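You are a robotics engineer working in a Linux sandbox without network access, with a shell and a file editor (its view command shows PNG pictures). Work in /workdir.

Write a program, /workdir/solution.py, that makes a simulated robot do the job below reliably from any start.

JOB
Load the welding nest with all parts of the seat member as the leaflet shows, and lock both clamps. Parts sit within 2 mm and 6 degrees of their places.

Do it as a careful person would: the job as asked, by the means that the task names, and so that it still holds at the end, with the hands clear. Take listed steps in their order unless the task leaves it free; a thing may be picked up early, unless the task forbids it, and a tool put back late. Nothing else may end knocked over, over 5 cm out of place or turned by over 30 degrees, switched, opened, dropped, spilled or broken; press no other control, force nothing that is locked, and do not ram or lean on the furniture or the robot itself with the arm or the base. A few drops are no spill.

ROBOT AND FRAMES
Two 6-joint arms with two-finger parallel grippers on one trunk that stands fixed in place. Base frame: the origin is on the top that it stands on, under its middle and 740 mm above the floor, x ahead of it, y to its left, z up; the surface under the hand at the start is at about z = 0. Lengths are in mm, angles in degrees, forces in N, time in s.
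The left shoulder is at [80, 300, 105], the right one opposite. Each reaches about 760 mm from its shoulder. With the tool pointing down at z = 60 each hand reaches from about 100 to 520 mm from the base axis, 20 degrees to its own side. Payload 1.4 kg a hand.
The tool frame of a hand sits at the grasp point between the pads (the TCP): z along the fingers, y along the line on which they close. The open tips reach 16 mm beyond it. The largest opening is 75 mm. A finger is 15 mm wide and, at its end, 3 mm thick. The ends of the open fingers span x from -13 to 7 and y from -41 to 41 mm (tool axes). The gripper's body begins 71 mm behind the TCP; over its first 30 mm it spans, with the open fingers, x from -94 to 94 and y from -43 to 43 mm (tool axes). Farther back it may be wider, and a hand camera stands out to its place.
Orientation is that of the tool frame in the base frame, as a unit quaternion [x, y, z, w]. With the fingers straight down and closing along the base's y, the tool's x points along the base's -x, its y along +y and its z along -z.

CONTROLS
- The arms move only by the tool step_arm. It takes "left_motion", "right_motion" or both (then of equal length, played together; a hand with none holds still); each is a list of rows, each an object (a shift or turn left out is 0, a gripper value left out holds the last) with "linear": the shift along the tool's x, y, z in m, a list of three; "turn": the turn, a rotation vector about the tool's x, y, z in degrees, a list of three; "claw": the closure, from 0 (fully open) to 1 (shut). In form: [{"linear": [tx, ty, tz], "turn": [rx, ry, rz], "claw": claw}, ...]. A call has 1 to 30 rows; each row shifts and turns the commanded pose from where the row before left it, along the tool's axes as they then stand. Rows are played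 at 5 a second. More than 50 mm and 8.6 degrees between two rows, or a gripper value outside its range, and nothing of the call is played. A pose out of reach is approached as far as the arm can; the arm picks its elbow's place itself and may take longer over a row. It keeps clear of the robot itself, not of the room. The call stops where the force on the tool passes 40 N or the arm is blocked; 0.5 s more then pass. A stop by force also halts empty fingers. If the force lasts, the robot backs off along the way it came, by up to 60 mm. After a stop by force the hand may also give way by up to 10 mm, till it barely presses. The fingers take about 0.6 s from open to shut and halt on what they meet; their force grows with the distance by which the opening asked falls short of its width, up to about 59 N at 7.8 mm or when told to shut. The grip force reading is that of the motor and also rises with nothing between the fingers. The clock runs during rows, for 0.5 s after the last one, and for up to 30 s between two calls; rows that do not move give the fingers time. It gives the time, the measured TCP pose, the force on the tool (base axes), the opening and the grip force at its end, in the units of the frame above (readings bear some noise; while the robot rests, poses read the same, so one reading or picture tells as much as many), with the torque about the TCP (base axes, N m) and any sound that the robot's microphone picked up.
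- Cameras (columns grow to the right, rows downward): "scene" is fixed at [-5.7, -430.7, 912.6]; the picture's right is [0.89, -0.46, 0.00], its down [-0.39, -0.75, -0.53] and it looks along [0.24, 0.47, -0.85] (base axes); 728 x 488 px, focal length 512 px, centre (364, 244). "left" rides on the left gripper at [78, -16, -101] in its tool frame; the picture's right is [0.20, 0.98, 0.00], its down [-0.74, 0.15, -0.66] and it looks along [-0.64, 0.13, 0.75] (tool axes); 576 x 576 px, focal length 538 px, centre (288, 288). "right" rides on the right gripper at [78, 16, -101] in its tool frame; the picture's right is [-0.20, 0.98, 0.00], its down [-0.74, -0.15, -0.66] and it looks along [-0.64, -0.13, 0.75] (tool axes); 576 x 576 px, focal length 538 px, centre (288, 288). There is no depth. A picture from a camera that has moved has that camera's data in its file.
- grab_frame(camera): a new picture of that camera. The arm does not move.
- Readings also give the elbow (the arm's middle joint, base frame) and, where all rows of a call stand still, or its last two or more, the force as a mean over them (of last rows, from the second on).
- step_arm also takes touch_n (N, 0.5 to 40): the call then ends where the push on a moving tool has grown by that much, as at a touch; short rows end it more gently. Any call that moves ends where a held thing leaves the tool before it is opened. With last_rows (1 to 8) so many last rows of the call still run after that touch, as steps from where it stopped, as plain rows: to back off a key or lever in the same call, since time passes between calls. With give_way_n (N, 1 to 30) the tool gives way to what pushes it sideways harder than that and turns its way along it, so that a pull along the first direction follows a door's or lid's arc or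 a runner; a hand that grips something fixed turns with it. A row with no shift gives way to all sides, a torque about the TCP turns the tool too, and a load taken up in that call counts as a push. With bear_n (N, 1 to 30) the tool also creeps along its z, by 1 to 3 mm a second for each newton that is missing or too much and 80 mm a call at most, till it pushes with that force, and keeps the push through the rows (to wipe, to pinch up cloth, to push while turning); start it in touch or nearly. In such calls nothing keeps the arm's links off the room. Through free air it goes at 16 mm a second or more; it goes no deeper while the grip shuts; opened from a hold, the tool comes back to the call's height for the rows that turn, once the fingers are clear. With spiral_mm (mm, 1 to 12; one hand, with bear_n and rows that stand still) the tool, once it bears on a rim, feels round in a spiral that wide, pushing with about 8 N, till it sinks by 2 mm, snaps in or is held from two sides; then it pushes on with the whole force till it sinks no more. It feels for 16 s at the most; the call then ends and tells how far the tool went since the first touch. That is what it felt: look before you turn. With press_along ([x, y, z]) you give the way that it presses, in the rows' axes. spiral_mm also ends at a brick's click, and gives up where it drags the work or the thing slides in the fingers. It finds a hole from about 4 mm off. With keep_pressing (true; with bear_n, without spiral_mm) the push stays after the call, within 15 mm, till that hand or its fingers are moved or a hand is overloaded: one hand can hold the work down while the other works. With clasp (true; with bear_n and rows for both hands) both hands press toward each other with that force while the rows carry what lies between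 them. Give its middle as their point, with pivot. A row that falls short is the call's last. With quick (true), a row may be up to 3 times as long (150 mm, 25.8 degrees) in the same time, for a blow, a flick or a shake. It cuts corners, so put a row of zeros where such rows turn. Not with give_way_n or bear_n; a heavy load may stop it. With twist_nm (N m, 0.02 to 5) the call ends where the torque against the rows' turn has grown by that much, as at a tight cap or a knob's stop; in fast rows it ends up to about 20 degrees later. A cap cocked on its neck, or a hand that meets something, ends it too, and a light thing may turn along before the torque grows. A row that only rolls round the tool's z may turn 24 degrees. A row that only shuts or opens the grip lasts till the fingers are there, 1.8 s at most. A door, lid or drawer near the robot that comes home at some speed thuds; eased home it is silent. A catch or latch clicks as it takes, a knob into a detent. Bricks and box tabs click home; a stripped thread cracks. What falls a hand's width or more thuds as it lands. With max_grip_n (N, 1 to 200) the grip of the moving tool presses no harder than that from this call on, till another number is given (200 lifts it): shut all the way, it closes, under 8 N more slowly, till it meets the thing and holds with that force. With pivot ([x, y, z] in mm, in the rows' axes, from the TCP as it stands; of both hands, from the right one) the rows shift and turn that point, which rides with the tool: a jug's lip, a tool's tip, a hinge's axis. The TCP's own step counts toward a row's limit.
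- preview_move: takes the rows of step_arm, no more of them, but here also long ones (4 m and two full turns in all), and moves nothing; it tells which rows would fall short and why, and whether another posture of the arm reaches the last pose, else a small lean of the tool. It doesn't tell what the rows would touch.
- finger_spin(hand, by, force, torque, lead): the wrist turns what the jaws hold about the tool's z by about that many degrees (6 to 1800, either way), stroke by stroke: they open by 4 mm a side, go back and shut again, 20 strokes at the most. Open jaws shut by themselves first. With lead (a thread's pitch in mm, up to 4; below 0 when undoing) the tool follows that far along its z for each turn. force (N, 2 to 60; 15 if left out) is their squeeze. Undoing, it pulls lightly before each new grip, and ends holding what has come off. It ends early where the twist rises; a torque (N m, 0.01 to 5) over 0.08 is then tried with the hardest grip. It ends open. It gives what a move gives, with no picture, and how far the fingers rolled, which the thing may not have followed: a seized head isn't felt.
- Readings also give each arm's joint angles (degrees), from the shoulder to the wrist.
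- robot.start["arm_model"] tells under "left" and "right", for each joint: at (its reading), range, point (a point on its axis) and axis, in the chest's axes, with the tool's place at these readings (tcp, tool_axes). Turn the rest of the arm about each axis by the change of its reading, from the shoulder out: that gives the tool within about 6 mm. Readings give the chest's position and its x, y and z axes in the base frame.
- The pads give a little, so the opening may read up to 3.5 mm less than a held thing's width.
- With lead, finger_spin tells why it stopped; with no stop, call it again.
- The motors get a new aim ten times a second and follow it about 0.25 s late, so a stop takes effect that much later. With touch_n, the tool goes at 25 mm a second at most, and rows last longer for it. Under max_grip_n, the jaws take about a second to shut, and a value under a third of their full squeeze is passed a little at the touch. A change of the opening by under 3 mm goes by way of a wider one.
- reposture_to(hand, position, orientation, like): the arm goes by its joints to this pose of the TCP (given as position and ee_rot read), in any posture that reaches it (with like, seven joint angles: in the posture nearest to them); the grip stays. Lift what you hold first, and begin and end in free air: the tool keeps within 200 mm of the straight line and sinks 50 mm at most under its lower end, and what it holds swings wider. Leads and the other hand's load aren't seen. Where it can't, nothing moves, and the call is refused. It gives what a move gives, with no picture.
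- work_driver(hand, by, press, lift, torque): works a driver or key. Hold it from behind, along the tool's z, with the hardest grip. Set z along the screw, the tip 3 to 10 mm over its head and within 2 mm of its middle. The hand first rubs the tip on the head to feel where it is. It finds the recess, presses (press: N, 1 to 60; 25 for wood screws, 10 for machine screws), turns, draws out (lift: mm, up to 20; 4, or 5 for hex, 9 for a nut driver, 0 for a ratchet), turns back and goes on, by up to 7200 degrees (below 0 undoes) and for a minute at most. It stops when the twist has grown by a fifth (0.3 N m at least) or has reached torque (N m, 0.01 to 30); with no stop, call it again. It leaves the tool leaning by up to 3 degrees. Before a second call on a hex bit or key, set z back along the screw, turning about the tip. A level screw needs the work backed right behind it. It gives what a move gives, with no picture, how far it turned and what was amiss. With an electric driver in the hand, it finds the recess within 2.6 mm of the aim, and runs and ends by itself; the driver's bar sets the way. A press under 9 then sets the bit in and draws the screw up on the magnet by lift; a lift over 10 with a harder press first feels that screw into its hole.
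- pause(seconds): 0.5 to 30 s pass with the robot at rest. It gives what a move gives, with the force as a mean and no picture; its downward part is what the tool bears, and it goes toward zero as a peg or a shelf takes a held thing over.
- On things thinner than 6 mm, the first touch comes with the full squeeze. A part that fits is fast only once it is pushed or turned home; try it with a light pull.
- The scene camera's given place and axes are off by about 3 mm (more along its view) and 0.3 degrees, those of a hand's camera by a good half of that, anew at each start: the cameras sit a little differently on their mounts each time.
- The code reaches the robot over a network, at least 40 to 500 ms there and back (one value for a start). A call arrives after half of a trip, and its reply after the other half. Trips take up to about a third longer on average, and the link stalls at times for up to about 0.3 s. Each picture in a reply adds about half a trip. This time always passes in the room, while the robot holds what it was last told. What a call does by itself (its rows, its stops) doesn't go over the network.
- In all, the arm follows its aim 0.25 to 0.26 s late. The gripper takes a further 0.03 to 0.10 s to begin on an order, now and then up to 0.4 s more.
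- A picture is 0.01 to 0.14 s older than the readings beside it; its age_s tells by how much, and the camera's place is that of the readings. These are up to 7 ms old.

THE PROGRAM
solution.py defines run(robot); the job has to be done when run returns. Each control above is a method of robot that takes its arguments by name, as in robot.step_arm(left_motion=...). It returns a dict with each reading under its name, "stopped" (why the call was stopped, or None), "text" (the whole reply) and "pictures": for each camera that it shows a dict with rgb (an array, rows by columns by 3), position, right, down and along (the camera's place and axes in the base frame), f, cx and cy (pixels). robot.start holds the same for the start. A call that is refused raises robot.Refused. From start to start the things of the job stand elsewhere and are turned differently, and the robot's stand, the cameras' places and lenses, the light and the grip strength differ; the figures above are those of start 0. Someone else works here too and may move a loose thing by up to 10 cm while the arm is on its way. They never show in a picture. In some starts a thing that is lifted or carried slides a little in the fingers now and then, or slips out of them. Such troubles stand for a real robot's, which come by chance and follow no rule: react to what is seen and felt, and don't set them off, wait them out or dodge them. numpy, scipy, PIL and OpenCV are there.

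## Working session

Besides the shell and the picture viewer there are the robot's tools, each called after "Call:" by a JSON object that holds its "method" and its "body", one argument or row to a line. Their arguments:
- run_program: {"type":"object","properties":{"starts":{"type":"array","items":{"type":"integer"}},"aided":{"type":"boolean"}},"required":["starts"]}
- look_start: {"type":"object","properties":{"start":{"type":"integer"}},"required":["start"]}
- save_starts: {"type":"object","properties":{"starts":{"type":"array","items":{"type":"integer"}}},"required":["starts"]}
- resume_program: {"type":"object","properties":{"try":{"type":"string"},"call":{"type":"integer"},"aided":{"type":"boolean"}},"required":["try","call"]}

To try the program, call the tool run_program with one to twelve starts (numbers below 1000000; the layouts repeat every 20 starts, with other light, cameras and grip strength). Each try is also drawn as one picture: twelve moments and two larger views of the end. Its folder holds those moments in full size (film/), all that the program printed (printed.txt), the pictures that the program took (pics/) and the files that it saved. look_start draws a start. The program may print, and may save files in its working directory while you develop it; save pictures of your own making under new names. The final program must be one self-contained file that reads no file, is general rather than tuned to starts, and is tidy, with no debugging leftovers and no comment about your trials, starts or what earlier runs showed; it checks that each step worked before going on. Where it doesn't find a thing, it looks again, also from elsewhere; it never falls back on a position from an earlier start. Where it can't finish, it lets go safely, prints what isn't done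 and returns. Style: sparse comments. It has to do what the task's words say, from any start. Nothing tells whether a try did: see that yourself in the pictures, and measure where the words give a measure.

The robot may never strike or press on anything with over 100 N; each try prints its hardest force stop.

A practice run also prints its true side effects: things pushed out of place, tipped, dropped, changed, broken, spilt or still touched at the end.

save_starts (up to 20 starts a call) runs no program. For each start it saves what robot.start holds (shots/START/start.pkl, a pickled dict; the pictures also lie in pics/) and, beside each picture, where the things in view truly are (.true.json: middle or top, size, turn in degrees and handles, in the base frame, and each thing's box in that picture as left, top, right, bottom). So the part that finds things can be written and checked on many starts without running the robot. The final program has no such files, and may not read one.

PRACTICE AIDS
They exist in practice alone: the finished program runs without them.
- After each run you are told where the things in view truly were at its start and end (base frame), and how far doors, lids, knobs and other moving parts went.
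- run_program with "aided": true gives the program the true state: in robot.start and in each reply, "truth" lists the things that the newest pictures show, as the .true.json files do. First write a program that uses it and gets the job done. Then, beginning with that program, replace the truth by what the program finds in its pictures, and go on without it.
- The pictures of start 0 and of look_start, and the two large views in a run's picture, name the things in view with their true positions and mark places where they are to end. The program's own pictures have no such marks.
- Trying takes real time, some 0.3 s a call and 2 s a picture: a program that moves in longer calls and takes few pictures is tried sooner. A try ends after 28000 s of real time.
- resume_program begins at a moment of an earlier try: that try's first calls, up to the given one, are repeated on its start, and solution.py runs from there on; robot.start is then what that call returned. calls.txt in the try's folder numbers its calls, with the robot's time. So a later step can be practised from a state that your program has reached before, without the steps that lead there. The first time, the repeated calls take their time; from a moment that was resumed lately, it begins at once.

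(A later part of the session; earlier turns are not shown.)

View /workdir/runs/002_start1/pics/000_scene.png

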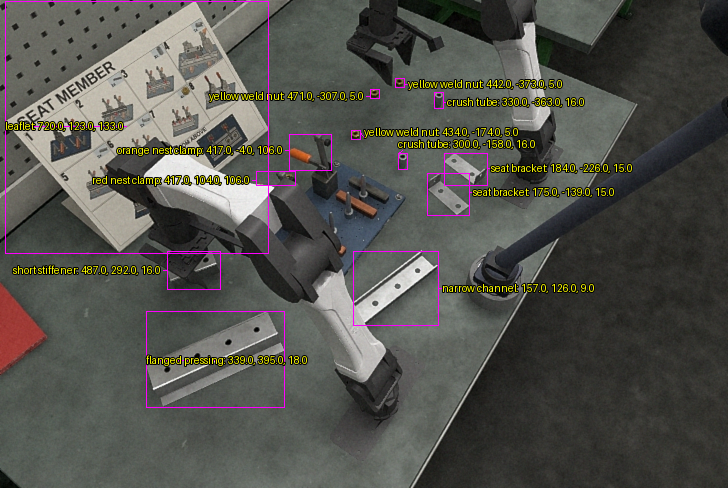

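```bash
cd /workdir; python3 -c "
import json,pickle
for s in range(20):
    t={}
    for c in ['scene','left','right']:
        for x in json.load(open(f'shots/{s}/pics/000_{c}.true.json'))['things']:
            t[(x['name'],tuple(x['centre']))]=x
    d=pickle.load(open(f'shots/{s}/start.pkl','rb'))
    p=d['pictures']
    print('==',s,p['scene']['position'],p['scene']['f'],p['scene']['rgb'].shape,p['left']['f'],p['left']['rgb'].shape,p['left']['position'],p['right']['position'],d['left_position'],d['chest position'])
    for k,x in sorted(t.items()):
        print('   ',x['name'],x['centre'],x.get('size'),x.get('yaw'),x.get('tilt'),x.get('pivot',''),x.get('axis',''),x.get('handles',''), x.get('now',''))
"
```

```text
== 0 [  -5.7 -430.7  912.6] 512.5 (488, 728, 3) 538.2 (576, 576, 3) [322.1 277.  217.2] [ 323.1 -278.2  225.9] [399.0, 292.2, 115.6] [0.1, -0.0, 105.0]
    flanged pressing [260.0, 389.0, 18.0] [220.0, 86.0, 36.0] -70.0 0    
    leaflet [696.0, 137.0, 133.0] [420.0, 193.0, 265.0] -89.0 0    
    narrow channel [132.0, 75.0, 9.0] [220.0, 44.0, 18.0] -68.0 0    
    orange nest clamp [417.0, 46.0, 106.0] None None None [387.0, 46.0, 93.0] [0.0, 1.0, 0.0] [[451.0, 46.0, 83.0]] 98.0
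    red nest clamp [417.0, 154.0, 106.0] None None None [387.0, 154.0, 93.0] [0.0, 1.0, 0.0] [[451.0, 154.0, 83.0]] 98.0
    seat bracket [230.0, -145.0, 15.0] [88.0, 36.0, 30.0] 81.0 0    
    seat bracket [503.0, 207.0, 15.0] [88.0, 36.0, 30.0] 16.0 0    
    short stiffener [441.0, 422.0, 16.0] [88.0, 34.0, 32.0] -177.0 0    
    yellow weld nut [60.0, -113.0, 5.0] [22.0, 19.0, 10.0] 172.0 0    
    yellow weld nut [199.0, -319.0, 5.0] [22.0, 19.0, 10.0] 26.0 0    
    yellow weld nut [306.0, -106.0, 5.0] [22.0, 19.0, 10.0] 12.0 0    
    yellow weld nut [506.0, 52.0, 5.0] [22.0, 19.0, 10.0] -76.0 0    
== 1 [-86.  561.1 958.6] 570.2 (488, 728, 3) 538.2 (576, 576, 3) [322.3 277.6 216.6] [ 323.4 -277.7  225.3] [399.2, 293.7, 115.0] [0.0, -0.1, 105.1]
    crush tube [300.0, -158.0, 16.0] [18.0, 18.0, 32.0] 85.0 0    
    crush tube [330.0, -363.0, 16.0] [18.0, 18.0, 32.0] -161.0 0    
    flanged pressing [339.0, 395.0, 18.0] [220.0, 86.0, 36.0] -119.0 0    
    leaflet [720.0, 123.0, 133.0] [420.0, 193.0, 265.0] -95.0 0    
    narrow channel [157.0, 126.0, 9.0] [220.0, 44.0, 18.0] -106.0 0    
    orange nest clamp [417.0, -4.0, 106.0] None None None [387.0, -4.0, 93.0] [0.0, 1.0, 0.0] [[451.0, -4.0, 83.0]] 98.0
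    red nest clamp [417.0, 104.0, 106.0] None None None [387.0, 104.0, 93.0] [0.0, 1.0, 0.0] [[451.0, 104.0, 83.0]] 98.0
    seat bracket [175.0, -139.0, 15.0] [88.0, 36.0, 30.0] -16.0 0    
    seat bracket [184.0, -226.0, 15.0] [88.0, 36.0, 30.0] 167.0 0    
    short stiffener [487.0, 292.0, 16.0] [88.0, 34.0, 32.0] 59.0 0    
    yellow weld nut [434.0, -174.0, 5.0] [22.0, 19.0, 10.0] -119.0 0    
    yellow weld nut [442.0, -373.0, 5.0] [22.0, 19.0, 10.0] 114.0 0    
    yellow weld nut [471.0, -307.0, 5.0] [22.0, 19.0, 10.0] -153.0 0    
== 2 [-164.2 -263.   923.6] 541.7 (488, 728, 3) 538.2 (576, 576, 3) [230.5 277.4 232.6] [ 323.2 -278.3  225.8] [310.9, 292.9, 133.2] [0.2, -0.1, 104.8]
    crush tube [140.0, -173.0, 16.0] [18.0, 18.0, 32.0] 111.0 0    
    crush tube [514.0, -183.0, 16.0] [18.0, 18.0, 32.0] -34.0 0    
    flanged pressing [360.0, 501.0, 18.0] [220.0, 86.0, 36.0] -77.0 0    
    leaflet [705.0, 294.0, 133.0] [420.0, 193.0, 265.0] -91.0 0    
    narrow channel [153.0, 464.0, 9.0] [220.0, 44.0, 18.0] 166.0 0    
    orange nest clamp [417.0, 146.0, 106.0] None None None [387.0, 146.0, 93.0] [0.0, 1.0, 0.0] [[451.0, 146.0, 83.0]] 98.0
    red nest clamp [417.0, 254.0, 107.0] None None None [387.0, 254.0, 93.0] [0.0, 1.0, 0.0] [[451.0, 254.0, 84.0]] 97.6
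    seat bracket [177.0, -75.0, 15.0] [88.0, 36.0, 30.0] 3.0 0    
    seat bracket [406.0, -63.0, 15.0] [88.0, 36.0, 30.0] -77.0 0    
    short stiffener [501.0, 517.0, 16.0] [88.0, 34.0, 32.0] -34.0 0    
    yellow weld nut [167.0, 203.0, 5.0] [22.0, 19.0, 10.0] 57.0 0    
    yellow weld nut [257.0, -122.0, 5.0] [22.0, 19.0, 10.0] 177.0 0    
    yellow weld nut [261.0, -173.0, 5.0] [22.0, 19.0, 10.0] 128.0 0    
    yellow weld nut [341.0, -48.0, 5.0] [22.0, 19.0, 10.0] 106.0 0    
== 3 [-129.2 1075.4 1155.4] 670.4 (488, 728, 3) 538.2 (576, 576, 3) [311.4 205.4 234.8] [ 322.4 -277.7  225.9] [390.3, 218.8, 133.1] [0.2, 0.1, 105.0]
    crush tube [202.0, 234.0, 16.0] [18.0, 18.0, 32.0] 44.0 0    
    crush tube [449.0, 305.0, 16.0] [18.0, 18.0, 32.0] 179.0 0    
    flanged pressing [426.0, 583.0, 18.0] [220.0, 86.0, 36.0] -88.0 0    
    leaflet [688.0, 389.0, 133.0] [420.0, 193.0, 265.0] -91.0 0    
    narrow channel [119.0, 505.0, 9.0] [220.0, 44.0, 18.0] 138.0 0    
    orange nest clamp [417.0, 246.0, 106.0] None None None [387.0, 246.0, 93.0] [0.0, 1.0, 0.0] [[451.0, 246.0, 83.0]] 98.0
    red nest clamp [417.0, 354.0, 106.0] None None None [387.0, 354.0, 93.0] [0.0, 1.0, 0.0] [[451.0, 354.0, 83.0]] 98.0
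    seat bracket [214.0, -10.0, 15.0] [88.0, 36.0, 30.0] 92.0 0    
    seat bracket [218.0, -126.0, 15.0] [88.0, 36.0, 30.0] 75.0 0    
    short stiffener [523.0, 389.0, 16.0] [88.0, 34.0, 32.0] -62.0 0    
    yellow weld nut [406.0, 57.0, 5.0] [22.0, 19.0, 10.0] -39.0 0    
    yellow weld nut [558.0, 154.0, 5.0] [22.0, 19.0, 10.0] -177.0 0    
== 4 [ -27.  1254.7 1089.2] 670.4 (488, 728, 3) 538.2 (576, 576, 3) [310.4 206.4 218.3] [ 322.3 -277.6  225.8] [389.9, 218.8, 117.4] [0.0, -0.2, 105.0]
    crush tube [309.0, 110.0, 16.0] [18.0, 18.0, 32.0] -50.0 0    
    crush tube [415.0, 109.0, 16.0] [18.0, 18.0, 32.0] 109.0 0    
    flanged pressing [354.0, 659.0, 18.0] [220.0, 86.0, 36.0] -96.0 0    
    leaflet [716.0, 309.0, 133.0] [420.0, 193.0, 265.0] -90.0 0    
    narrow channel [101.0, 558.0, 9.0] [220.0, 44.0, 18.0] -118.0 0    
    orange nest clamp [417.0, 246.0, 107.0] None None None [387.0, 246.0, 93.0] [0.0, 1.0, 0.0] [[451.0, 246.0, 84.0]] 97.2
    red nest clamp [417.0, 354.0, 106.0] None None None [387.0, 354.0, 93.0] [0.0, 1.0, 0.0] [[451.0, 354.0, 83.0]] 98.0
    seat bracket [56.0, 112.0, 15.0] [88.0, 36.0, 30.0] -41.0 0    
    seat bracket [332.0, 19.0, 15.0] [88.0, 36.0, 30.0] -68.0 0    
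    short stiffener [502.0, 430.0, 16.0] [88.0, 34.0, 32.0] 37.0 0    
    yellow weld nut [166.0, 266.0, 5.0] [22.0, 19.0, 10.0] -58.0 0    
    yellow weld nut [168.0, 171.0, 5.0] [22.0, 19.0, 10.0] -15.0 0    
    yellow weld nut [431.0, -112.0, 5.0] [22.0, 19.0, 10.0] -47.0 0    
    yellow weld nut [463.0, 261.0, 5.0] [22.0, 19.0, 10.0] -64.0 0    
== 5 [-351.2 1241.4  893.7] 670.4 (488, 728, 3) 538.2 (576, 576, 3) [310.6 204.9 221.7] [ 323.  -278.5  225.8] [389.2, 218.8, 119.8] [-0.1, -0.1, 105.0]
    crush tube [437.0, 140.0, 16.0] [18.0, 18.0, 32.0] 129.0 0    
    crush tube [539.0, 293.0, 16.0] [18.0, 18.0, 32.0] -169.0 0    
    flanged pressing [445.0, 565.0, 18.0] [220.0, 86.0, 36.0] -105.0 0    
    leaflet [708.0, 313.0, 133.0] [420.0, 193.0, 265.0] -85.0 0    
    narrow channel [66.0, 594.0, 9.0] [220.0, 44.0, 18.0] 103.0 0    
    orange nest clamp [417.0, 246.0, 106.0] None None None [387.0, 246.0, 93.0] [0.0, 1.0, 0.0] [[451.0, 246.0, 83.0]] 98.0
    red nest clamp [417.0, 354.0, 106.0] None None None [387.0, 354.0, 93.0] [0.0, 1.0, 0.0] [[451.0, 354.0, 83.0]] 98.0
    seat bracket [174.0, 175.0, 15.0] [88.0, 36.0, 30.0] -166.0 0    
    seat bracket [274.0, -78.0, 15.0] [88.0, 36.0, 30.0] -43.0 0    
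    short stiffener [173.0, 544.0, 16.0] [88.0, 34.0, 32.0] -59.0 0    
    yellow weld nut [382.0, 104.0, 5.0] [22.0, 19.0, 10.0] -167.0 0    
    yellow weld nut [389.0, -3.0, 5.0] [22.0, 19.0, 10.0] 125.0 0    
    yellow weld nut [499.0, 350.0, 5.0] [22.0, 19.0, 10.0] 36.0 0    
== 6 [ 124.6 -365.7  979.1] 486.3 (488, 728, 3) 538.2 (576, 576, 3) [104.6 512.4 245.3] [ 323.4 -277.9  225.2] [183.0, 531.4, 144.6] [-0.0, -0.1, 104.9]
    crush tube [177.0, 242.0, 16.0] [18.0, 18.0, 32.0] -97.0 0    
    crush tube [444.0, 5.0, 16.0] [18.0, 18.0, 32.0] 114.0 0    
    flanged pressing [392.0, 519.0, 18.0] [220.0, 86.0, 36.0] 66.0 0    
    narrow channel [168.0, 532.0, 9.0] [220.0, 44.0, 18.0] -8.0 0    
    orange nest clamp [417.0, 146.0, 106.0] None None None [387.0, 146.0, 93.0] [0.0, 1.0, 0.0] [[451.0, 146.0, 83.0]] 98.0
    red nest clamp [417.0, 254.0, 106.0] None None None [387.0, 254.0, 93.0] [0.0, 1.0, 0.0] [[451.0, 254.0, 83.0]] 98.0
    seat bracket [143.0, -187.0, 15.0] [88.0, 36.0, 30.0] 73.0 0    
    seat bracket [220.0, -96.0, 15.0] [88.0, 36.0, 30.0] -178.0 0    
    short stiffener [539.0, 410.0, 16.0] [88.0, 34.0, 32.0] -74.0 0    
    yellow weld nut [216.0, 67.0, 5.0] [22.0, 19.0, 10.0] -178.0 0    
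    yellow weld nut [324.0, 19.0, 5.0] [22.0, 19.0, 10.0] -92.0 0    
== 7 [   56.1 -1119.4  1207.4] 650.6 (488, 728, 3) 538.2 (576, 576, 3) [323.1 278.1 217.6] [ 222.8 -229.2  227.5] [400.7, 291.2, 116.5] [-0.2, -0.0, 105.0]
    crush tube [455.0, -149.0, 16.0] [18.0, 18.0, 32.0] 118.0 0    
    crush tube [540.0, -225.0, 16.0] [18.0, 18.0, 32.0] -79.0 0    
    flanged pressing [358.0, 216.0, 18.0] [220.0, 86.0, 36.0] 161.0 0    
    leaflet [700.0, -252.0, 133.0] [420.0, 193.0, 265.0] -86.0 0    
    narrow channel [177.0, 18.0, 9.0] [220.0, 44.0, 18.0] -88.0 0    
    notebook [730.0, 350.0, 7.0] [155.0, 210.0, 13.0] -98.0 0    
    orange nest clamp [417.0, -254.0, 106.0] None None None [387.0, -254.0, 93.0] [0.0, 1.0, 0.0] [[451.0, -254.0, 83.0]] 98.0
    red nest clamp [417.0, -146.0, 106.0] None None None [387.0, -146.0, 93.0] [0.0, 1.0, 0.0] [[451.0, -146.0, 83.0]] 98.0
    seat bracket [187.0, -199.0, 15.0] [88.0, 36.0, 30.0] 69.0 0    
    seat bracket [354.0, -423.0, 15.0] [88.0, 36.0, 30.0] -171.0 0    
    yellow weld nut [84.0, -596.0, 5.0] [22.0, 19.0, 10.0] 6.0 0    
    yellow weld nut [212.0, -411.0, 5.0] [22.0, 19.0, 10.0] -115.0 0    
    yellow weld nut [258.0, -373.0, 5.0] [22.0, 19.0, 10.0] 68.0 0    
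    yellow weld nut [512.0, -383.0, 5.0] [22.0, 19.0, 10.0] 39.0 0    
== 8 [-138.8 -484.3  798.1] 590.8 (488, 728, 3) 538.2 (576, 576, 3) [110.2 610.8 221.7] [ 323.7 -279.6  225.1] [185.0, 629.2, 119.1] [0.0, -0.1, 105.2]
    crush tube [431.0, 86.0, 16.0] [18.0, 18.0, 32.0] 142.0 0    
    crush tube [457.0, 258.0, 16.0] [18.0, 18.0, 32.0] 82.0 0    
    flanged pressing [361.0, 573.0, 18.0] [220.0, 86.0, 36.0] 92.0 0    
    narrow channel [129.0, 553.0, 9.0] [220.0, 44.0, 18.0] 56.0 0    
    orange nest clamp [417.0, 246.0, 107.0] None None None [387.0, 246.0, 93.0] [0.0, 1.0, 0.0] [[452.0, 246.0, 85.0]] 97.0
    red nest clamp [417.0, 354.0, 106.0] None None None [387.0, 354.0, 93.0] [0.0, 1.0, 0.0] [[451.0, 354.0, 83.0]] 98.0
    seat bracket [278.0, -141.0, 15.0] [88.0, 36.0, 30.0] -29.0 0    
    seat bracket [512.0, 368.0, 15.0] [88.0, 36.0, 30.0] -90.0 0    
    short stiffener [503.0, 535.0, 16.0] [88.0, 34.0, 32.0] -96.0 0    
    yellow weld nut [327.0, 73.0, 5.0] [22.0, 19.0, 10.0] 129.0 0    
    yellow weld nut [331.0, 149.0, 5.0] [22.0, 19.0, 10.0] -2.0 0    
    yellow weld nut [374.0, 24.0, 5.0] [22.0, 19.0, 10.0] -175.0 0    
    yellow weld nut [495.0, 125.0, 5.0] [22.0, 19.0, 10.0] -178.0 0    
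== 9 [ -29.2 -310.2 1005.5] 424.9 (488, 728, 3) 538.2 (576, 576, 3) [110.5 512.3 222.5] [ 321.8 -278.8  226.2] [188.5, 529.3, 122.4] [0.0, -0.0, 105.1]
    crush tube [301.0, -16.0, 16.0] [18.0, 18.0, 32.0] -66.0 0    
    crush tube [525.0, 95.0, 16.0] [18.0, 18.0, 32.0] -152.0 0    
    flanged pressing [364.0, 489.0, 18.0] [220.0, 86.0, 36.0] -93.0 0    
    narrow channel [183.0, 473.0, 9.0] [220.0, 44.0, 18.0] -79.0 0    
    orange nest clamp [417.0, 146.0, 106.0] None None None [387.0, 146.0, 93.0] [0.0, 1.0, 0.0] [[451.0, 146.0, 83.0]] 98.0
    red nest clamp [417.0, 254.0, 106.0] None None None [387.0, 254.0, 93.0] [0.0, 1.0, 0.0] [[451.0, 254.0, 83.0]] 98.0
    seat bracket [155.0, 105.0, 15.0] [88.0, 36.0, 30.0] -77.0 0    
    seat bracket [469.0, -127.0, 15.0] [88.0, 36.0, 30.0] -67.0 0    
    short stiffener [652.0, 426.0, 16.0] [88.0, 34.0, 32.0] 156.0 0    
    yellow weld nut [95.0, -6.0, 5.0] [22.0, 19.0, 10.0] 9.0 0    
    yellow weld nut [381.0, -113.0, 5.0] [22.0, 19.0, 10.0] -150.0 0    
    yellow weld nut [396.0, -12.0, 5.0] [22.0, 19.0, 10.0] 109.0 0    
== 10 [-83.5 506.8 869. ] 561.4 (488, 728, 3) 538.2 (576, 576, 3) [322.1 277.1 220. ] [  85.  -522.2  224.2] [398.6, 292.1, 118.3] [0.1, -0.0, 105.0]
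    crush tube [343.0, -397.0, 16.0] [18.0, 18.0, 32.0] 44.0 0    
    crush tube [416.0, -517.0, 16.0] [18.0, 18.0, 32.0] -10.0 0    
    flanged pressing [370.0, 95.0, 18.0] [220.0, 86.0, 36.0] -92.0 0    
    narrow channel [106.0, 94.0, 9.0] [220.0, 44.0, 18.0] -85.0 0    
    notebook [730.0, 350.0, 7.0] [155.0, 210.0, 13.0] -98.0 0    
    orange nest clamp [417.0, -254.0, 106.0] None None None [387.0, -254.0, 93.0] [0.0, 1.0, 0.0] [[451.0, -254.0, 83.0]] 98.0
    red nest clamp [417.0, -146.0, 106.0] None None None [387.0, -146.0, 93.0] [0.0, 1.0, 0.0] [[451.0, -146.0, 83.0]] 98.0
    seat bracket [128.0, -439.0, 15.0] [88.0, 36.0, 30.0] 104.0 0    
    seat bracket [264.0, -421.0, 15.0] [88.0, 36.0, 30.0] -99.0 0    
    short stiffener [132.0, -128.0, 16.0] [88.0, 34.0, 32.0] 131.0 0    
    yellow weld nut [361.0, -529.0, 5.0] [22.0, 19.0, 10.0] -17.0 0    
    yellow weld nut [368.0, -612.0, 5.0] [22.0, 19.0, 10.0] -166.0 0    
    yellow weld nut [383.0, -478.0, 5.0] [22.0, 19.0, 10.0] 1.0 0    
    yellow weld nut [472.0, -524.0, 5.0] [22.0, 19.0, 10.0] -157.0 0    
== 11 [-477.3  518.  1200.5] 670.4 (488, 728, 3) 538.2 (576, 576, 3) [320.9 278.1 216.3] [ 323.4 -277.5  224.6] [399.3, 292.5, 114.9] [-0.0, -0.0, 104.9]
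    crush tube [439.0, -106.0, 16.0] [18.0, 18.0, 32.0] -146.0 0    
    crush tube [493.0, -100.0, 16.0] [18.0, 18.0, 32.0] -47.0 0    
    flanged pressing [246.0, 337.0, 18.0] [220.0, 86.0, 36.0] -24.0 0    
    leaflet [665.0, -8.0, 133.0] [420.0, 193.0, 265.0] -82.0 0    
    narrow channel [44.0, 149.0, 9.0] [220.0, 44.0, 18.0] 10.0 0    
    notebook [680.0, 500.0, 7.0] [155.0, 210.0, 13.0] -98.0 0    
    orange nest clamp [367.0, -104.0, 106.0] None None None [337.0, -104.0, 93.0] [0.0, 1.0, 0.0] [[401.0, -104.0, 83.0]] 98.0
    red nest clamp [367.0, 4.0, 106.0] None None None [337.0, 4.0, 93.0] [0.0, 1.0, 0.0] [[401.0, 4.0, 83.0]] 98.0
    seat bracket [123.0, -132.0, 15.0] [88.0, 36.0, 30.0] 88.0 0    
    seat bracket [341.0, -316.0, 15.0] [88.0, 36.0, 30.0] 89.0 0    
    short stiffener [342.0, 160.0, 16.0] [88.0, 34.0, 32.0] 143.0 0    
    yellow weld nut [132.0, -218.0, 5.0] [22.0, 19.0, 10.0] 74.0 0    
    yellow weld nut [443.0, 37.0, 5.0] [22.0, 19.0, 10.0] -74.0 0    
    yellow weld nut [469.0, -374.0, 5.0] [22.0, 19.0, 10.0] 41.0 0    
== 12 [-215.8 -558.  1213.4] 670.4 (488, 728, 3) 538.2 (576, 576, 3) [313.  206.1 227.3] [ 322.1 -277.7  227.3] [389.5, 219.2, 125.3] [-0.1, 0.0, 105.1]
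    crush tube [334.0, 109.0, 16.0] [18.0, 18.0, 32.0] -33.0 0    
    crush tube [468.0, 219.0, 16.0] [18.0, 18.0, 32.0] 156.0 0    
    flanged pressing [366.0, 693.0, 18.0] [220.0, 86.0, 36.0] -24.0 0    
    leaflet [713.0, 192.0, 133.0] [420.0, 193.0, 265.0] -90.0 0    
    narrow channel [101.0, 480.0, 9.0] [220.0, 44.0, 18.0] -103.0 0    
    orange nest clamp [417.0, 246.0, 106.0] None None None [387.0, 246.0, 93.0] [0.0, 1.0, 0.0] [[451.0, 246.0, 83.0]] 98.0
    red nest clamp [417.0, 354.0, 106.0] None None None [387.0, 354.0, 93.0] [0.0, 1.0, 0.0] [[451.0, 354.0, 83.0]] 98.0
    seat bracket [95.0, 119.0, 15.0] [88.0, 36.0, 30.0] -92.0 0    
    seat bracket [301.0, -177.0, 15.0] [88.0, 36.0, 30.0] 109.0 0    
    short stiffener [466.0, 516.0, 16.0] [88.0, 34.0, 32.0] -96.0 0    
    yellow weld nut [192.0, 57.0, 5.0] [22.0, 19.0, 10.0] 8.0 0    
    yellow weld nut [284.0, 98.0, 5.0] [22.0, 19.0, 10.0] -64.0 0    
    yellow weld nut [315.0, 41.0, 5.0] [22.0, 19.0, 10.0] -4.0 0    
    yellow weld nut [484.0, -79.0, 5.0] [22.0, 19.0, 10.0] 160.0 0    
== 13 [  43.  -425.   920.8] 561.6 (488, 728, 3) 538.2 (576, 576, 3) [223.3 228.  227.4] [ 323.6 -277.3  225.3] [300.2, 242.1, 126.1] [-0.1, 0.2, 105.0]
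    crush tube [298.0, -107.0, 16.0] [18.0, 18.0, 32.0] 160.0 0    
    crush tube [543.0, 136.0, 16.0] [18.0, 18.0, 32.0] 147.0 0    
    flanged pressing [291.0, 594.0, 18.0] [220.0, 86.0, 36.0] -138.0 0    
    leaflet [708.0, 150.0, 133.0] [420.0, 193.0, 265.0] -98.0 0    
    narrow channel [202.0, 361.0, 9.0] [220.0, 44.0, 18.0] 87.0 0    
    orange nest clamp [417.0, 146.0, 106.0] None None None [387.0, 146.0, 93.0] [0.0, 1.0, 0.0] [[451.0, 146.0, 83.0]] 98.0
    red nest clamp [417.0, 254.0, 106.0] None None None [387.0, 254.0, 93.0] [0.0, 1.0, 0.0] [[451.0, 254.0, 83.0]] 98.0
    seat bracket [183.0, -96.0, 15.0] [88.0, 36.0, 30.0] -4.0 0    
    seat bracket [474.0, -108.0, 15.0] [88.0, 36.0, 30.0] 27.0 0    
    short stiffener [531.0, 297.0, 16.0] [88.0, 34.0, 32.0] -96.0 0    
    yellow weld nut [123.0, 9.0, 5.0] [22.0, 19.0, 10.0] 10.0 0    
    yellow weld nut [203.0, 191.0, 5.0] [22.0, 19.0, 10.0] 13.0 0    
    yellow weld nut [319.0, -61.0, 5.0] [22.0, 19.0, 10.0] 86.0 0    
    yellow weld nut [418.0, -9.0, 5.0] [22.0, 19.0, 10.0] 11.0 0    
== 14 [ 129.8 -447.7  929.1] 495.3 (488, 728, 3) 538.2 (576, 576, 3) [222.  226.6 218. ] [ 323.2 -277.8  225.5] [300.2, 241.5, 116.3] [-0.1, -0.0, 105.1]
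    crush tube [476.0, 186.0, 16.0] [18.0, 18.0, 32.0] -168.0 0    
    flanged pressing [388.0, 517.0, 18.0] [220.0, 86.0, 36.0] -83.0 0    
    leaflet [717.0, 146.0, 133.0] [420.0, 193.0, 265.0] -89.0 0    
    narrow channel [164.0, 528.0, 9.0] [220.0, 44.0, 18.0] -150.0 0    
    orange nest clamp [417.0, 146.0, 106.0] None None None [387.0, 146.0, 93.0] [0.0, 1.0, 0.0] [[451.0, 146.0, 83.0]] 98.0
    red nest clamp [417.0, 254.0, 106.0] None None None [387.0, 254.0, 93.0] [0.0, 1.0, 0.0] [[451.0, 254.0, 83.0]] 98.0
    seat bracket [155.0, -73.0, 15.0] [88.0, 36.0, 30.0] 91.0 0    
    seat bracket [199.0, 64.0, 15.0] [88.0, 36.0, 30.0] -89.0 0    
    short stiffener [519.0, 329.0, 16.0] [88.0, 34.0, 32.0] 30.0 0    
    yellow weld nut [190.0, 148.0, 5.0] [22.0, 19.0, 10.0] -66.0 0    
    yellow weld nut [317.0, -37.0, 5.0] [22.0, 19.0, 10.0] -35.0 0    
    yellow weld nut [472.0, 14.0, 5.0] [22.0, 19.0, 10.0] 53.0 0    
    yellow weld nut [481.0, 68.0, 5.0] [22.0, 19.0, 10.0] 17.0 0    
== 15 [-352.5  578.9 1185.6] 670.4 (488, 728, 3) 538.2 (576, 576, 3) [320.7 277.6 217.5] [ 323.3 -277.   225.4] [398.5, 293.0, 115.9] [0.1, -0.1, 105.0]
    crush tube [193.0, -287.0, 16.0] [18.0, 18.0, 32.0] -26.0 0    
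    flanged pressing [289.0, 190.0, 18.0] [220.0, 86.0, 36.0] -104.0 0    
    leaflet [661.0, -173.0, 133.0] [420.0, 193.0, 265.0] -77.0 0    
    narrow channel [139.0, -55.0, 9.0] [220.0, 44.0, 18.0] -109.0 0    
    notebook [730.0, 450.0, 7.0] [155.0, 210.0, 13.0] -98.0 0    
    orange nest clamp [417.0, -154.0, 106.0] None None None [387.0, -154.0, 93.0] [0.0, 1.0, 0.0] [[451.0, -154.0, 83.0]] 98.0
    red nest clamp [417.0, -46.0, 106.0] None None None [387.0, -46.0, 93.0] [0.0, 1.0, 0.0] [[451.0, -46.0, 83.0]] 98.0
    seat bracket [310.0, -378.0, 15.0] [88.0, 36.0, 30.0] -75.0 0    
    seat bracket [426.0, -434.0, 15.0] [88.0, 36.0, 30.0] -173.0 0    
    short stiffener [571.0, 149.0, 16.0] [88.0, 34.0, 32.0] 88.0 0    
    yellow weld nut [150.0, -475.0, 5.0] [22.0, 19.0, 10.0] 152.0 0    
    yellow weld nut [324.0, -297.0, 5.0] [22.0, 19.0, 10.0] 172.0 0    
    yellow weld nut [389.0, 98.0, 5.0] [22.0, 19.0, 10.0] 110.0 0    
== 16 [-442.9 -676.4  971.3] 670.4 (488, 728, 3) 538.2 (576, 576, 3) [321.4 278.7 223.1] [ 321.4 -277.5  230.1] [398.1, 292.3, 121.0] [0.1, 0.1, 105.1]
    crush tube [212.0, 56.0, 16.0] [18.0, 18.0, 32.0] 35.0 0    
    crush tube [545.0, -249.0, 16.0] [18.0, 18.0, 32.0] 40.0 0    
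    flanged pressing [363.0, 368.0, 18.0] [220.0, 86.0, 36.0] -90.0 0    
    leaflet [717.0, 37.0, 133.0] [420.0, 193.0, 265.0] -100.0 0    
    narrow channel [118.0, 64.0, 9.0] [220.0, 44.0, 18.0] -93.0 0    
    orange nest clamp [417.0, 46.0, 106.0] None None None [387.0, 46.0, 93.0] [0.0, 1.0, 0.0] [[451.0, 46.0, 83.0]] 98.0
    red nest clamp [417.0, 154.0, 106.0] None None None [387.0, 154.0, 93.0] [0.0, 1.0, 0.0] [[451.0, 154.0, 83.0]] 98.0
    seat bracket [177.0, -199.0, 15.0] [88.0, 36.0, 30.0] -128.0 0    
    seat bracket [255.0, -105.0, 15.0] [88.0, 36.0, 30.0] -9.0 0    
    short stiffener [538.0, 386.0, 16.0] [88.0, 34.0, 32.0] 131.0 0    
    yellow weld nut [174.0, -41.0, 5.0] [22.0, 19.0, 10.0] 110.0 0    
    yellow weld nut [376.0, -304.0, 5.0] [22.0, 19.0, 10.0] -30.0 0    
== 17 [-195.6 -473.6  794.6] 670.4 (488, 728, 3) 538.2 (576, 576, 3) [321.5 280.7 217.1] [ 323.6 -278.1  225.5] [398.9, 292.2, 115.1] [-0.1, -0.3, 105.1]
    crush tube [127.0, 247.0, 16.0] [18.0, 18.0, 32.0] 134.0 0    
    crush tube [446.0, 224.0, 16.0] [18.0, 18.0, 32.0] 95.0 0    
    flanged pressing [423.0, 591.0, 18.0] [220.0, 86.0, 36.0] 97.0 0    
    leaflet [672.0, 291.0, 133.0] [420.0, 193.0, 265.0] -90.0 0    
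    narrow channel [131.0, 478.0, 9.0] [220.0, 44.0, 18.0] -179.0 0    
    orange nest clamp [367.0, 196.0, 106.0] None None None [337.0, 196.0, 93.0] [0.0, 1.0, 0.0] [[401.0, 196.0, 83.0]] 98.0
    red nest clamp [367.0, 304.0, 106.0] None None None [337.0, 304.0, 93.0] [0.0, 1.0, 0.0] [[401.0, 304.0, 83.0]] 98.0
    seat bracket [123.0, -32.0, 15.0] [88.0, 36.0, 30.0] -8.0 0    
    seat bracket [326.0, 16.0, 15.0] [88.0, 36.0, 30.0] -167.0 0    
    short stiffener [506.0, 253.0, 16.0] [88.0, 34.0, 32.0] -116.0 0    
    yellow weld nut [130.0, 178.0, 5.0] [22.0, 19.0, 10.0] 52.0 0    
    yellow weld nut [228.0, 79.0, 5.0] [22.0, 19.0, 10.0] -3.0 0    
    yellow weld nut [237.0, -114.0, 5.0] [22.0, 19.0, 10.0] -156.0 0    
    yellow weld nut [325.0, -139.0, 5.0] [22.0, 19.0, 10.0] 168.0 0    
== 18 [167.6 393.8 956. ] 631.2 (488, 728, 3) 538.2 (576, 576, 3) [320.2 276.8 219.2] [  82.  -520.2  232.7] [397.9, 292.7, 117.4] [-0.1, -0.1, 105.0]
    crush tube [452.0, -151.0, 16.0] [18.0, 18.0, 32.0] 48.0 0    
    crush tube [482.0, -384.0, 16.0] [18.0, 18.0, 32.0] 83.0 0    
    flanged pressing [446.0, 168.0, 18.0] [220.0, 86.0, 36.0] 172.0 0    
    narrow channel [145.0, -50.0, 9.0] [220.0, 44.0, 18.0] 102.0 0    
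    notebook [730.0, 350.0, 7.0] [155.0, 210.0, 13.0] -98.0 0    
    orange nest clamp [417.0, -254.0, 106.0] None None None [387.0, -254.0, 93.0] [0.0, 1.0, 0.0] [[451.0, -254.0, 83.0]] 98.0
    red nest clamp [417.0, -146.0, 106.0] None None None [387.0, -146.0, 93.0] [0.0, 1.0, 0.0] [[451.0, -146.0, 83.0]] 98.0
    seat bracket [193.0, -573.0, 15.0] [88.0, 36.0, 30.0] -88.0 0    
    seat bracket [499.0, -271.0, 15.0] [88.0, 36.0, 30.0] 55.0 0    
    short stiffener [410.0, 2.0, 16.0] [88.0, 34.0, 32.0] 45.0 0    
    yellow weld nut [147.0, -479.0, 5.0] [22.0, 19.0, 10.0] -60.0 0    
    yellow weld nut [259.0, -468.0, 5.0] [22.0, 19.0, 10.0] -56.0 0    
    yellow weld nut [336.0, -563.0, 5.0] [22.0, 19.0, 10.0] 6.0 0    
    yellow weld nut [342.0, -392.0, 5.0] [22.0, 19.0, 10.0] 161.0 0    
== 19 [   68.3 -1097.2   747.7] 532.0 (488, 728, 3) 538.2 (576, 576, 3) [322.6 278.  221.2] [ 222.9 -228.2  228.8] [399.0, 293.1, 119.5] [0.0, -0.0, 104.9]
    crush tube [189.0, -401.0, 16.0] [18.0, 18.0, 32.0] -70.0 0    
    crush tube [354.0, -368.0, 16.0] [18.0, 18.0, 32.0] 146.0 0    
    flanged pressing [407.0, 118.0, 18.0] [220.0, 86.0, 36.0] 91.0 0    
    leaflet [721.0, -168.0, 133.0] [420.0, 193.0, 265.0] -77.0 0    
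    narrow channel [218.0, 13.0, 9.0] [220.0, 44.0, 18.0] -163.0 0    
    notebook [730.0, 350.0, 7.0] [155.0, 210.0, 13.0] -98.0 0    
    orange nest clamp [417.0, -254.0, 106.0] None None None [387.0, -254.0, 93.0] [0.0, 1.0, 0.0] [[451.0, -254.0, 83.0]] 98.0
    red nest clamp [417.0, -146.0, 106.0] None None None [387.0, -146.0, 93.0] [0.0, 1.0, 0.0] [[451.0, -146.0, 83.0]] 98.0
    seat bracket [131.0, -635.0, 15.0] [88.0, 36.0, 30.0] 45.0 0    
    seat bracket [143.0, -166.0, 15.0] [88.0, 36.0, 30.0] -23.0 0    
    short stiffener [535.0, 129.0, 16.0] [88.0, 34.0, 32.0] 61.0 0    
    yellow weld nut [227.0, -681.0, 5.0] [22.0, 19.0, 10.0] -97.0 0    
    yellow weld nut [270.0, -450.0, 5.0] [22.0, 19.0, 10.0] -84.0 0    
    yellow weld nut [316.0, -460.0, 5.0] [22.0, 19.0, 10.0] 124.0 0    
    yellow weld nut [500.0, -414.0, 5.0] [22.0, 19.0, 10.0] 154.0 0    
```

```bash
cd /workdir; mkdir -p tmp; python3 -c "
import pickle,cv2,numpy as np
ims=[pickle.load(open(f'shots/{s}/start.pkl','rb'))['pictures']['scene']['rgb'][...,::-1].copy() for s in range(20)]
for s,i in enumerate(ims): cv2.putText(i,str(s),(10,30),0,1,(0,255,255),2)
for k in range(0,20,4):
    cv2.imwrite(f'tmp/sc{k//4}.png',np.vstack([np.hstack(ims[k:k+2]),np.hstack(ims[k+2:k+4])]))
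"
```

```text
(no output)
```

View /workdir/tmp/sc0.png

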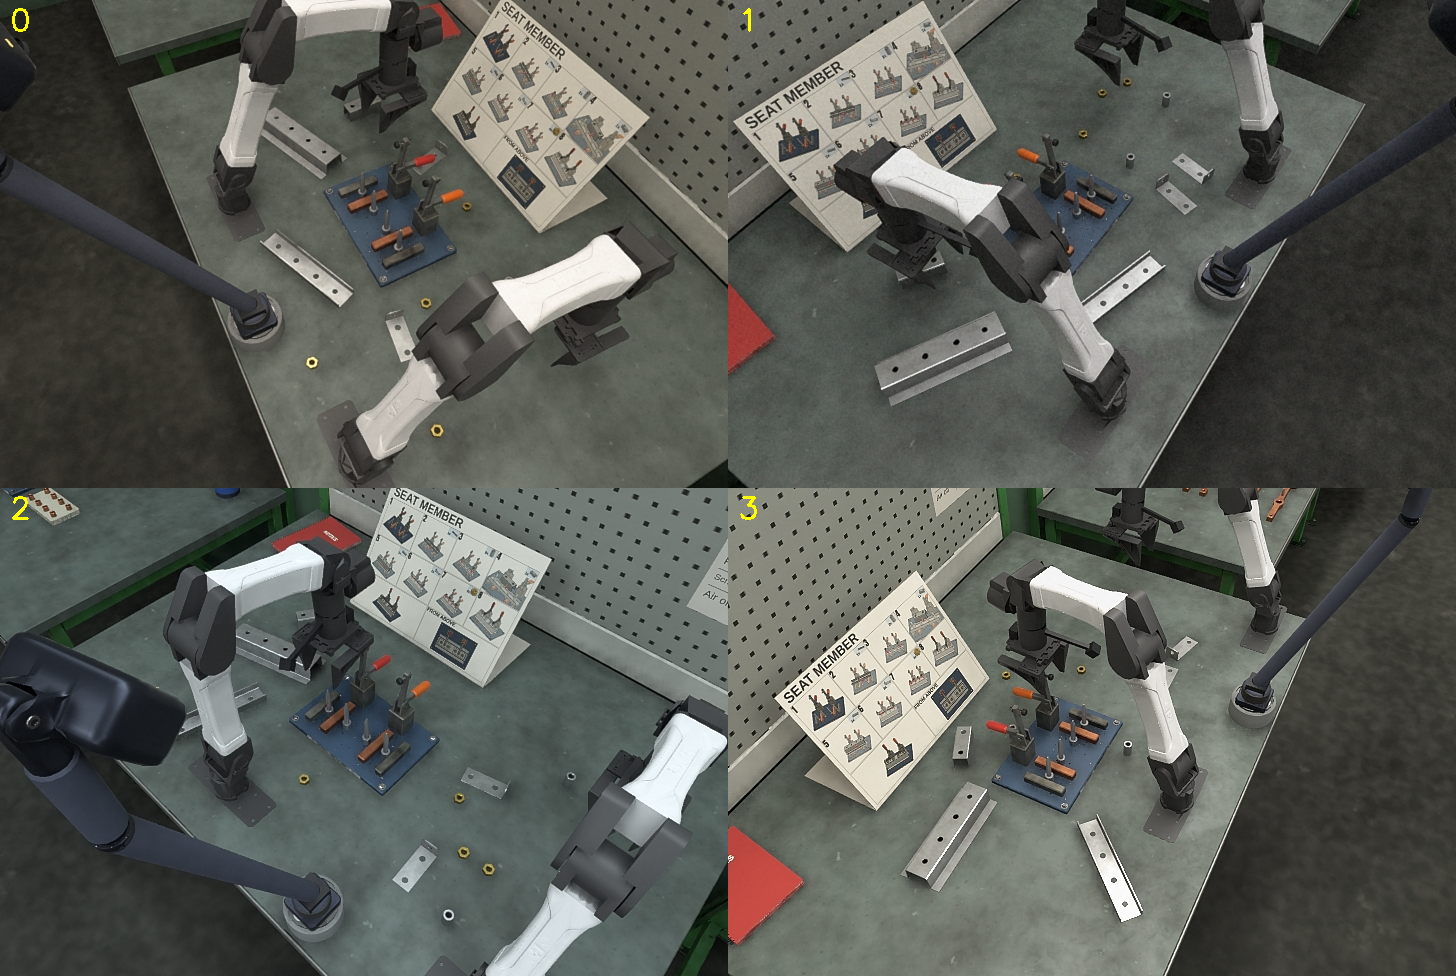

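View /workdir/tmp/sc1.png

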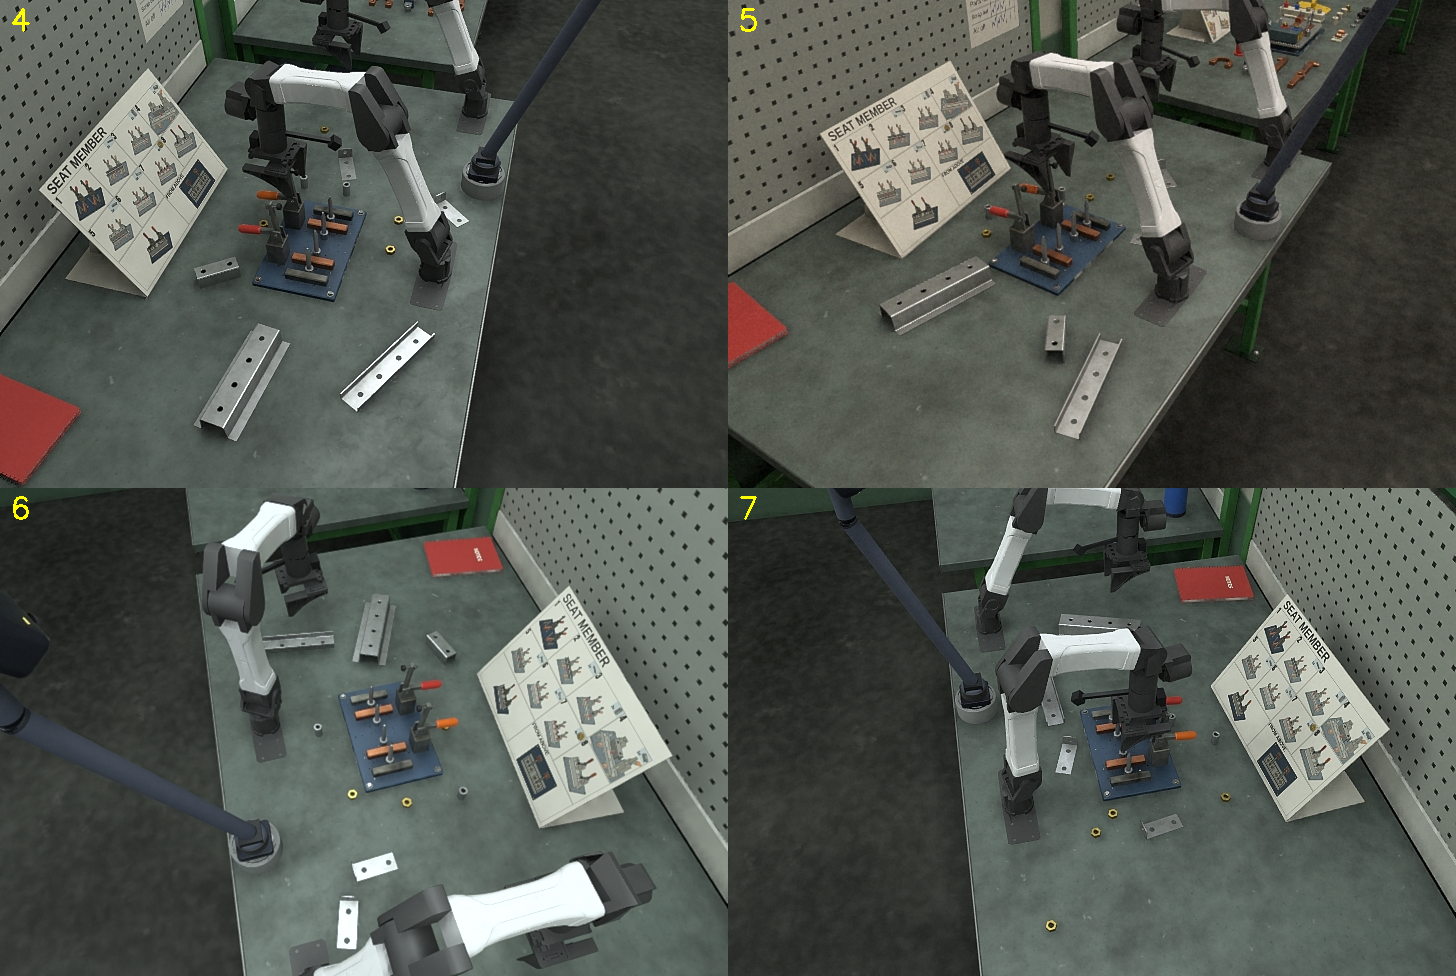

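View /workdir/tmp/sc4.png

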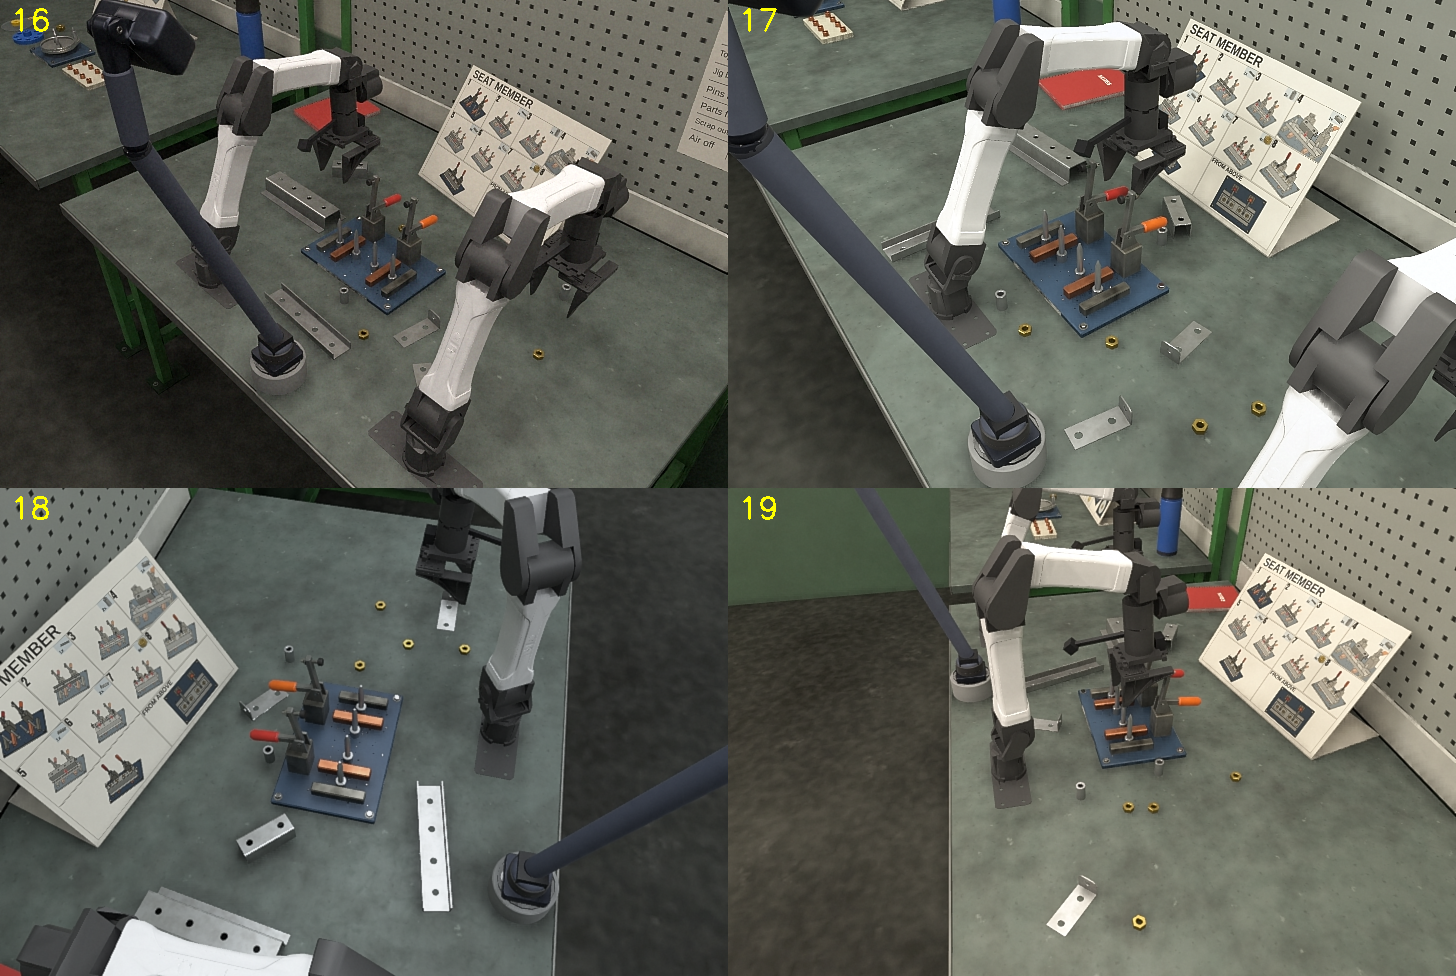

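```bash
cd /workdir; cat > solution.py <<'EOF'
import numpy as np, pickle, os, sys, time
from scipy.spatial.transform import Rotation as Rot
def pose(r,h):
    return np.array(r[h+'_position'],float), Rot.from_quat(r[h+'_ee_rot']).as_matrix()
DOWN=np.diag([-1.,1,-1])
def rows_to(p0,R0,p1,R1,step=35,astep=7):
    rv=Rot.from_matrix(R0.T@R1).as_rotvec()
    n=int(max(1,np.ceil(np.linalg.norm(p1-p0)/step),np.ceil(np.degrees(np.linalg.norm(rv))/astep)))
    rows=[];R=R0
    for i in range(n):
        rows.append({'linear':list(R.T@(p1-p0)/n/1000),'turn':list(np.degrees(rv)/n)})
        R=R@Rot.from_rotvec(rv/n).as_matrix()
    return rows
def run(robot):
    print(os.getcwd(), os.listdir('.'), os.path.exists('/workdir/shots'), os.cpu_count(), sys.version)
    r=robot.start
    print(r.keys()); print(r.get('truth'))
    p,R=pose(r,'left')
    def go(p1,pitch,yaw=0):
        nonlocal p,R,r
        R1=Rot.from_euler('z',yaw,degrees=True).as_matrix()@Rot.from_euler('y',-pitch,degrees=True).as_matrix()@DOWN
        p1=np.array(p1,float)
        rows=rows_to(p,R,p1,R1)
        t=time.time()
        r=robot.step_arm(left_motion=rows)
        p,R=p1,R1
        pm,Rm=pose(r,'left')
        print('cmd',p1,'meas',pm,np.degrees(Rot.from_matrix(Rm@R1.T).as_rotvec()).round(2),r['stopped'],r['clock'],list(r['pictures']),r['left_joint angles'],r['left_wrist_force'],round(time.time()-t,2))
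    go([400,290,220],0)
    print(r['text'])
    print(robot.preview_move(left_motion=[{'linear':[-0.5,0,0]}])['text'])
    for y in (270,180,90,20):
        for x,z in ((590,280),(550,190)):
            go([x,y,z],5,-5)
            t=time.time()
            g=robot.grab_frame(camera='left')
            print(time.time()-t,g['clock'] if 'clock' in g else g.keys())
    print(g['text'],g.keys(),g.get('truth'))
    go([400,290,220],0)
EOF
```

```text
(no output)
```

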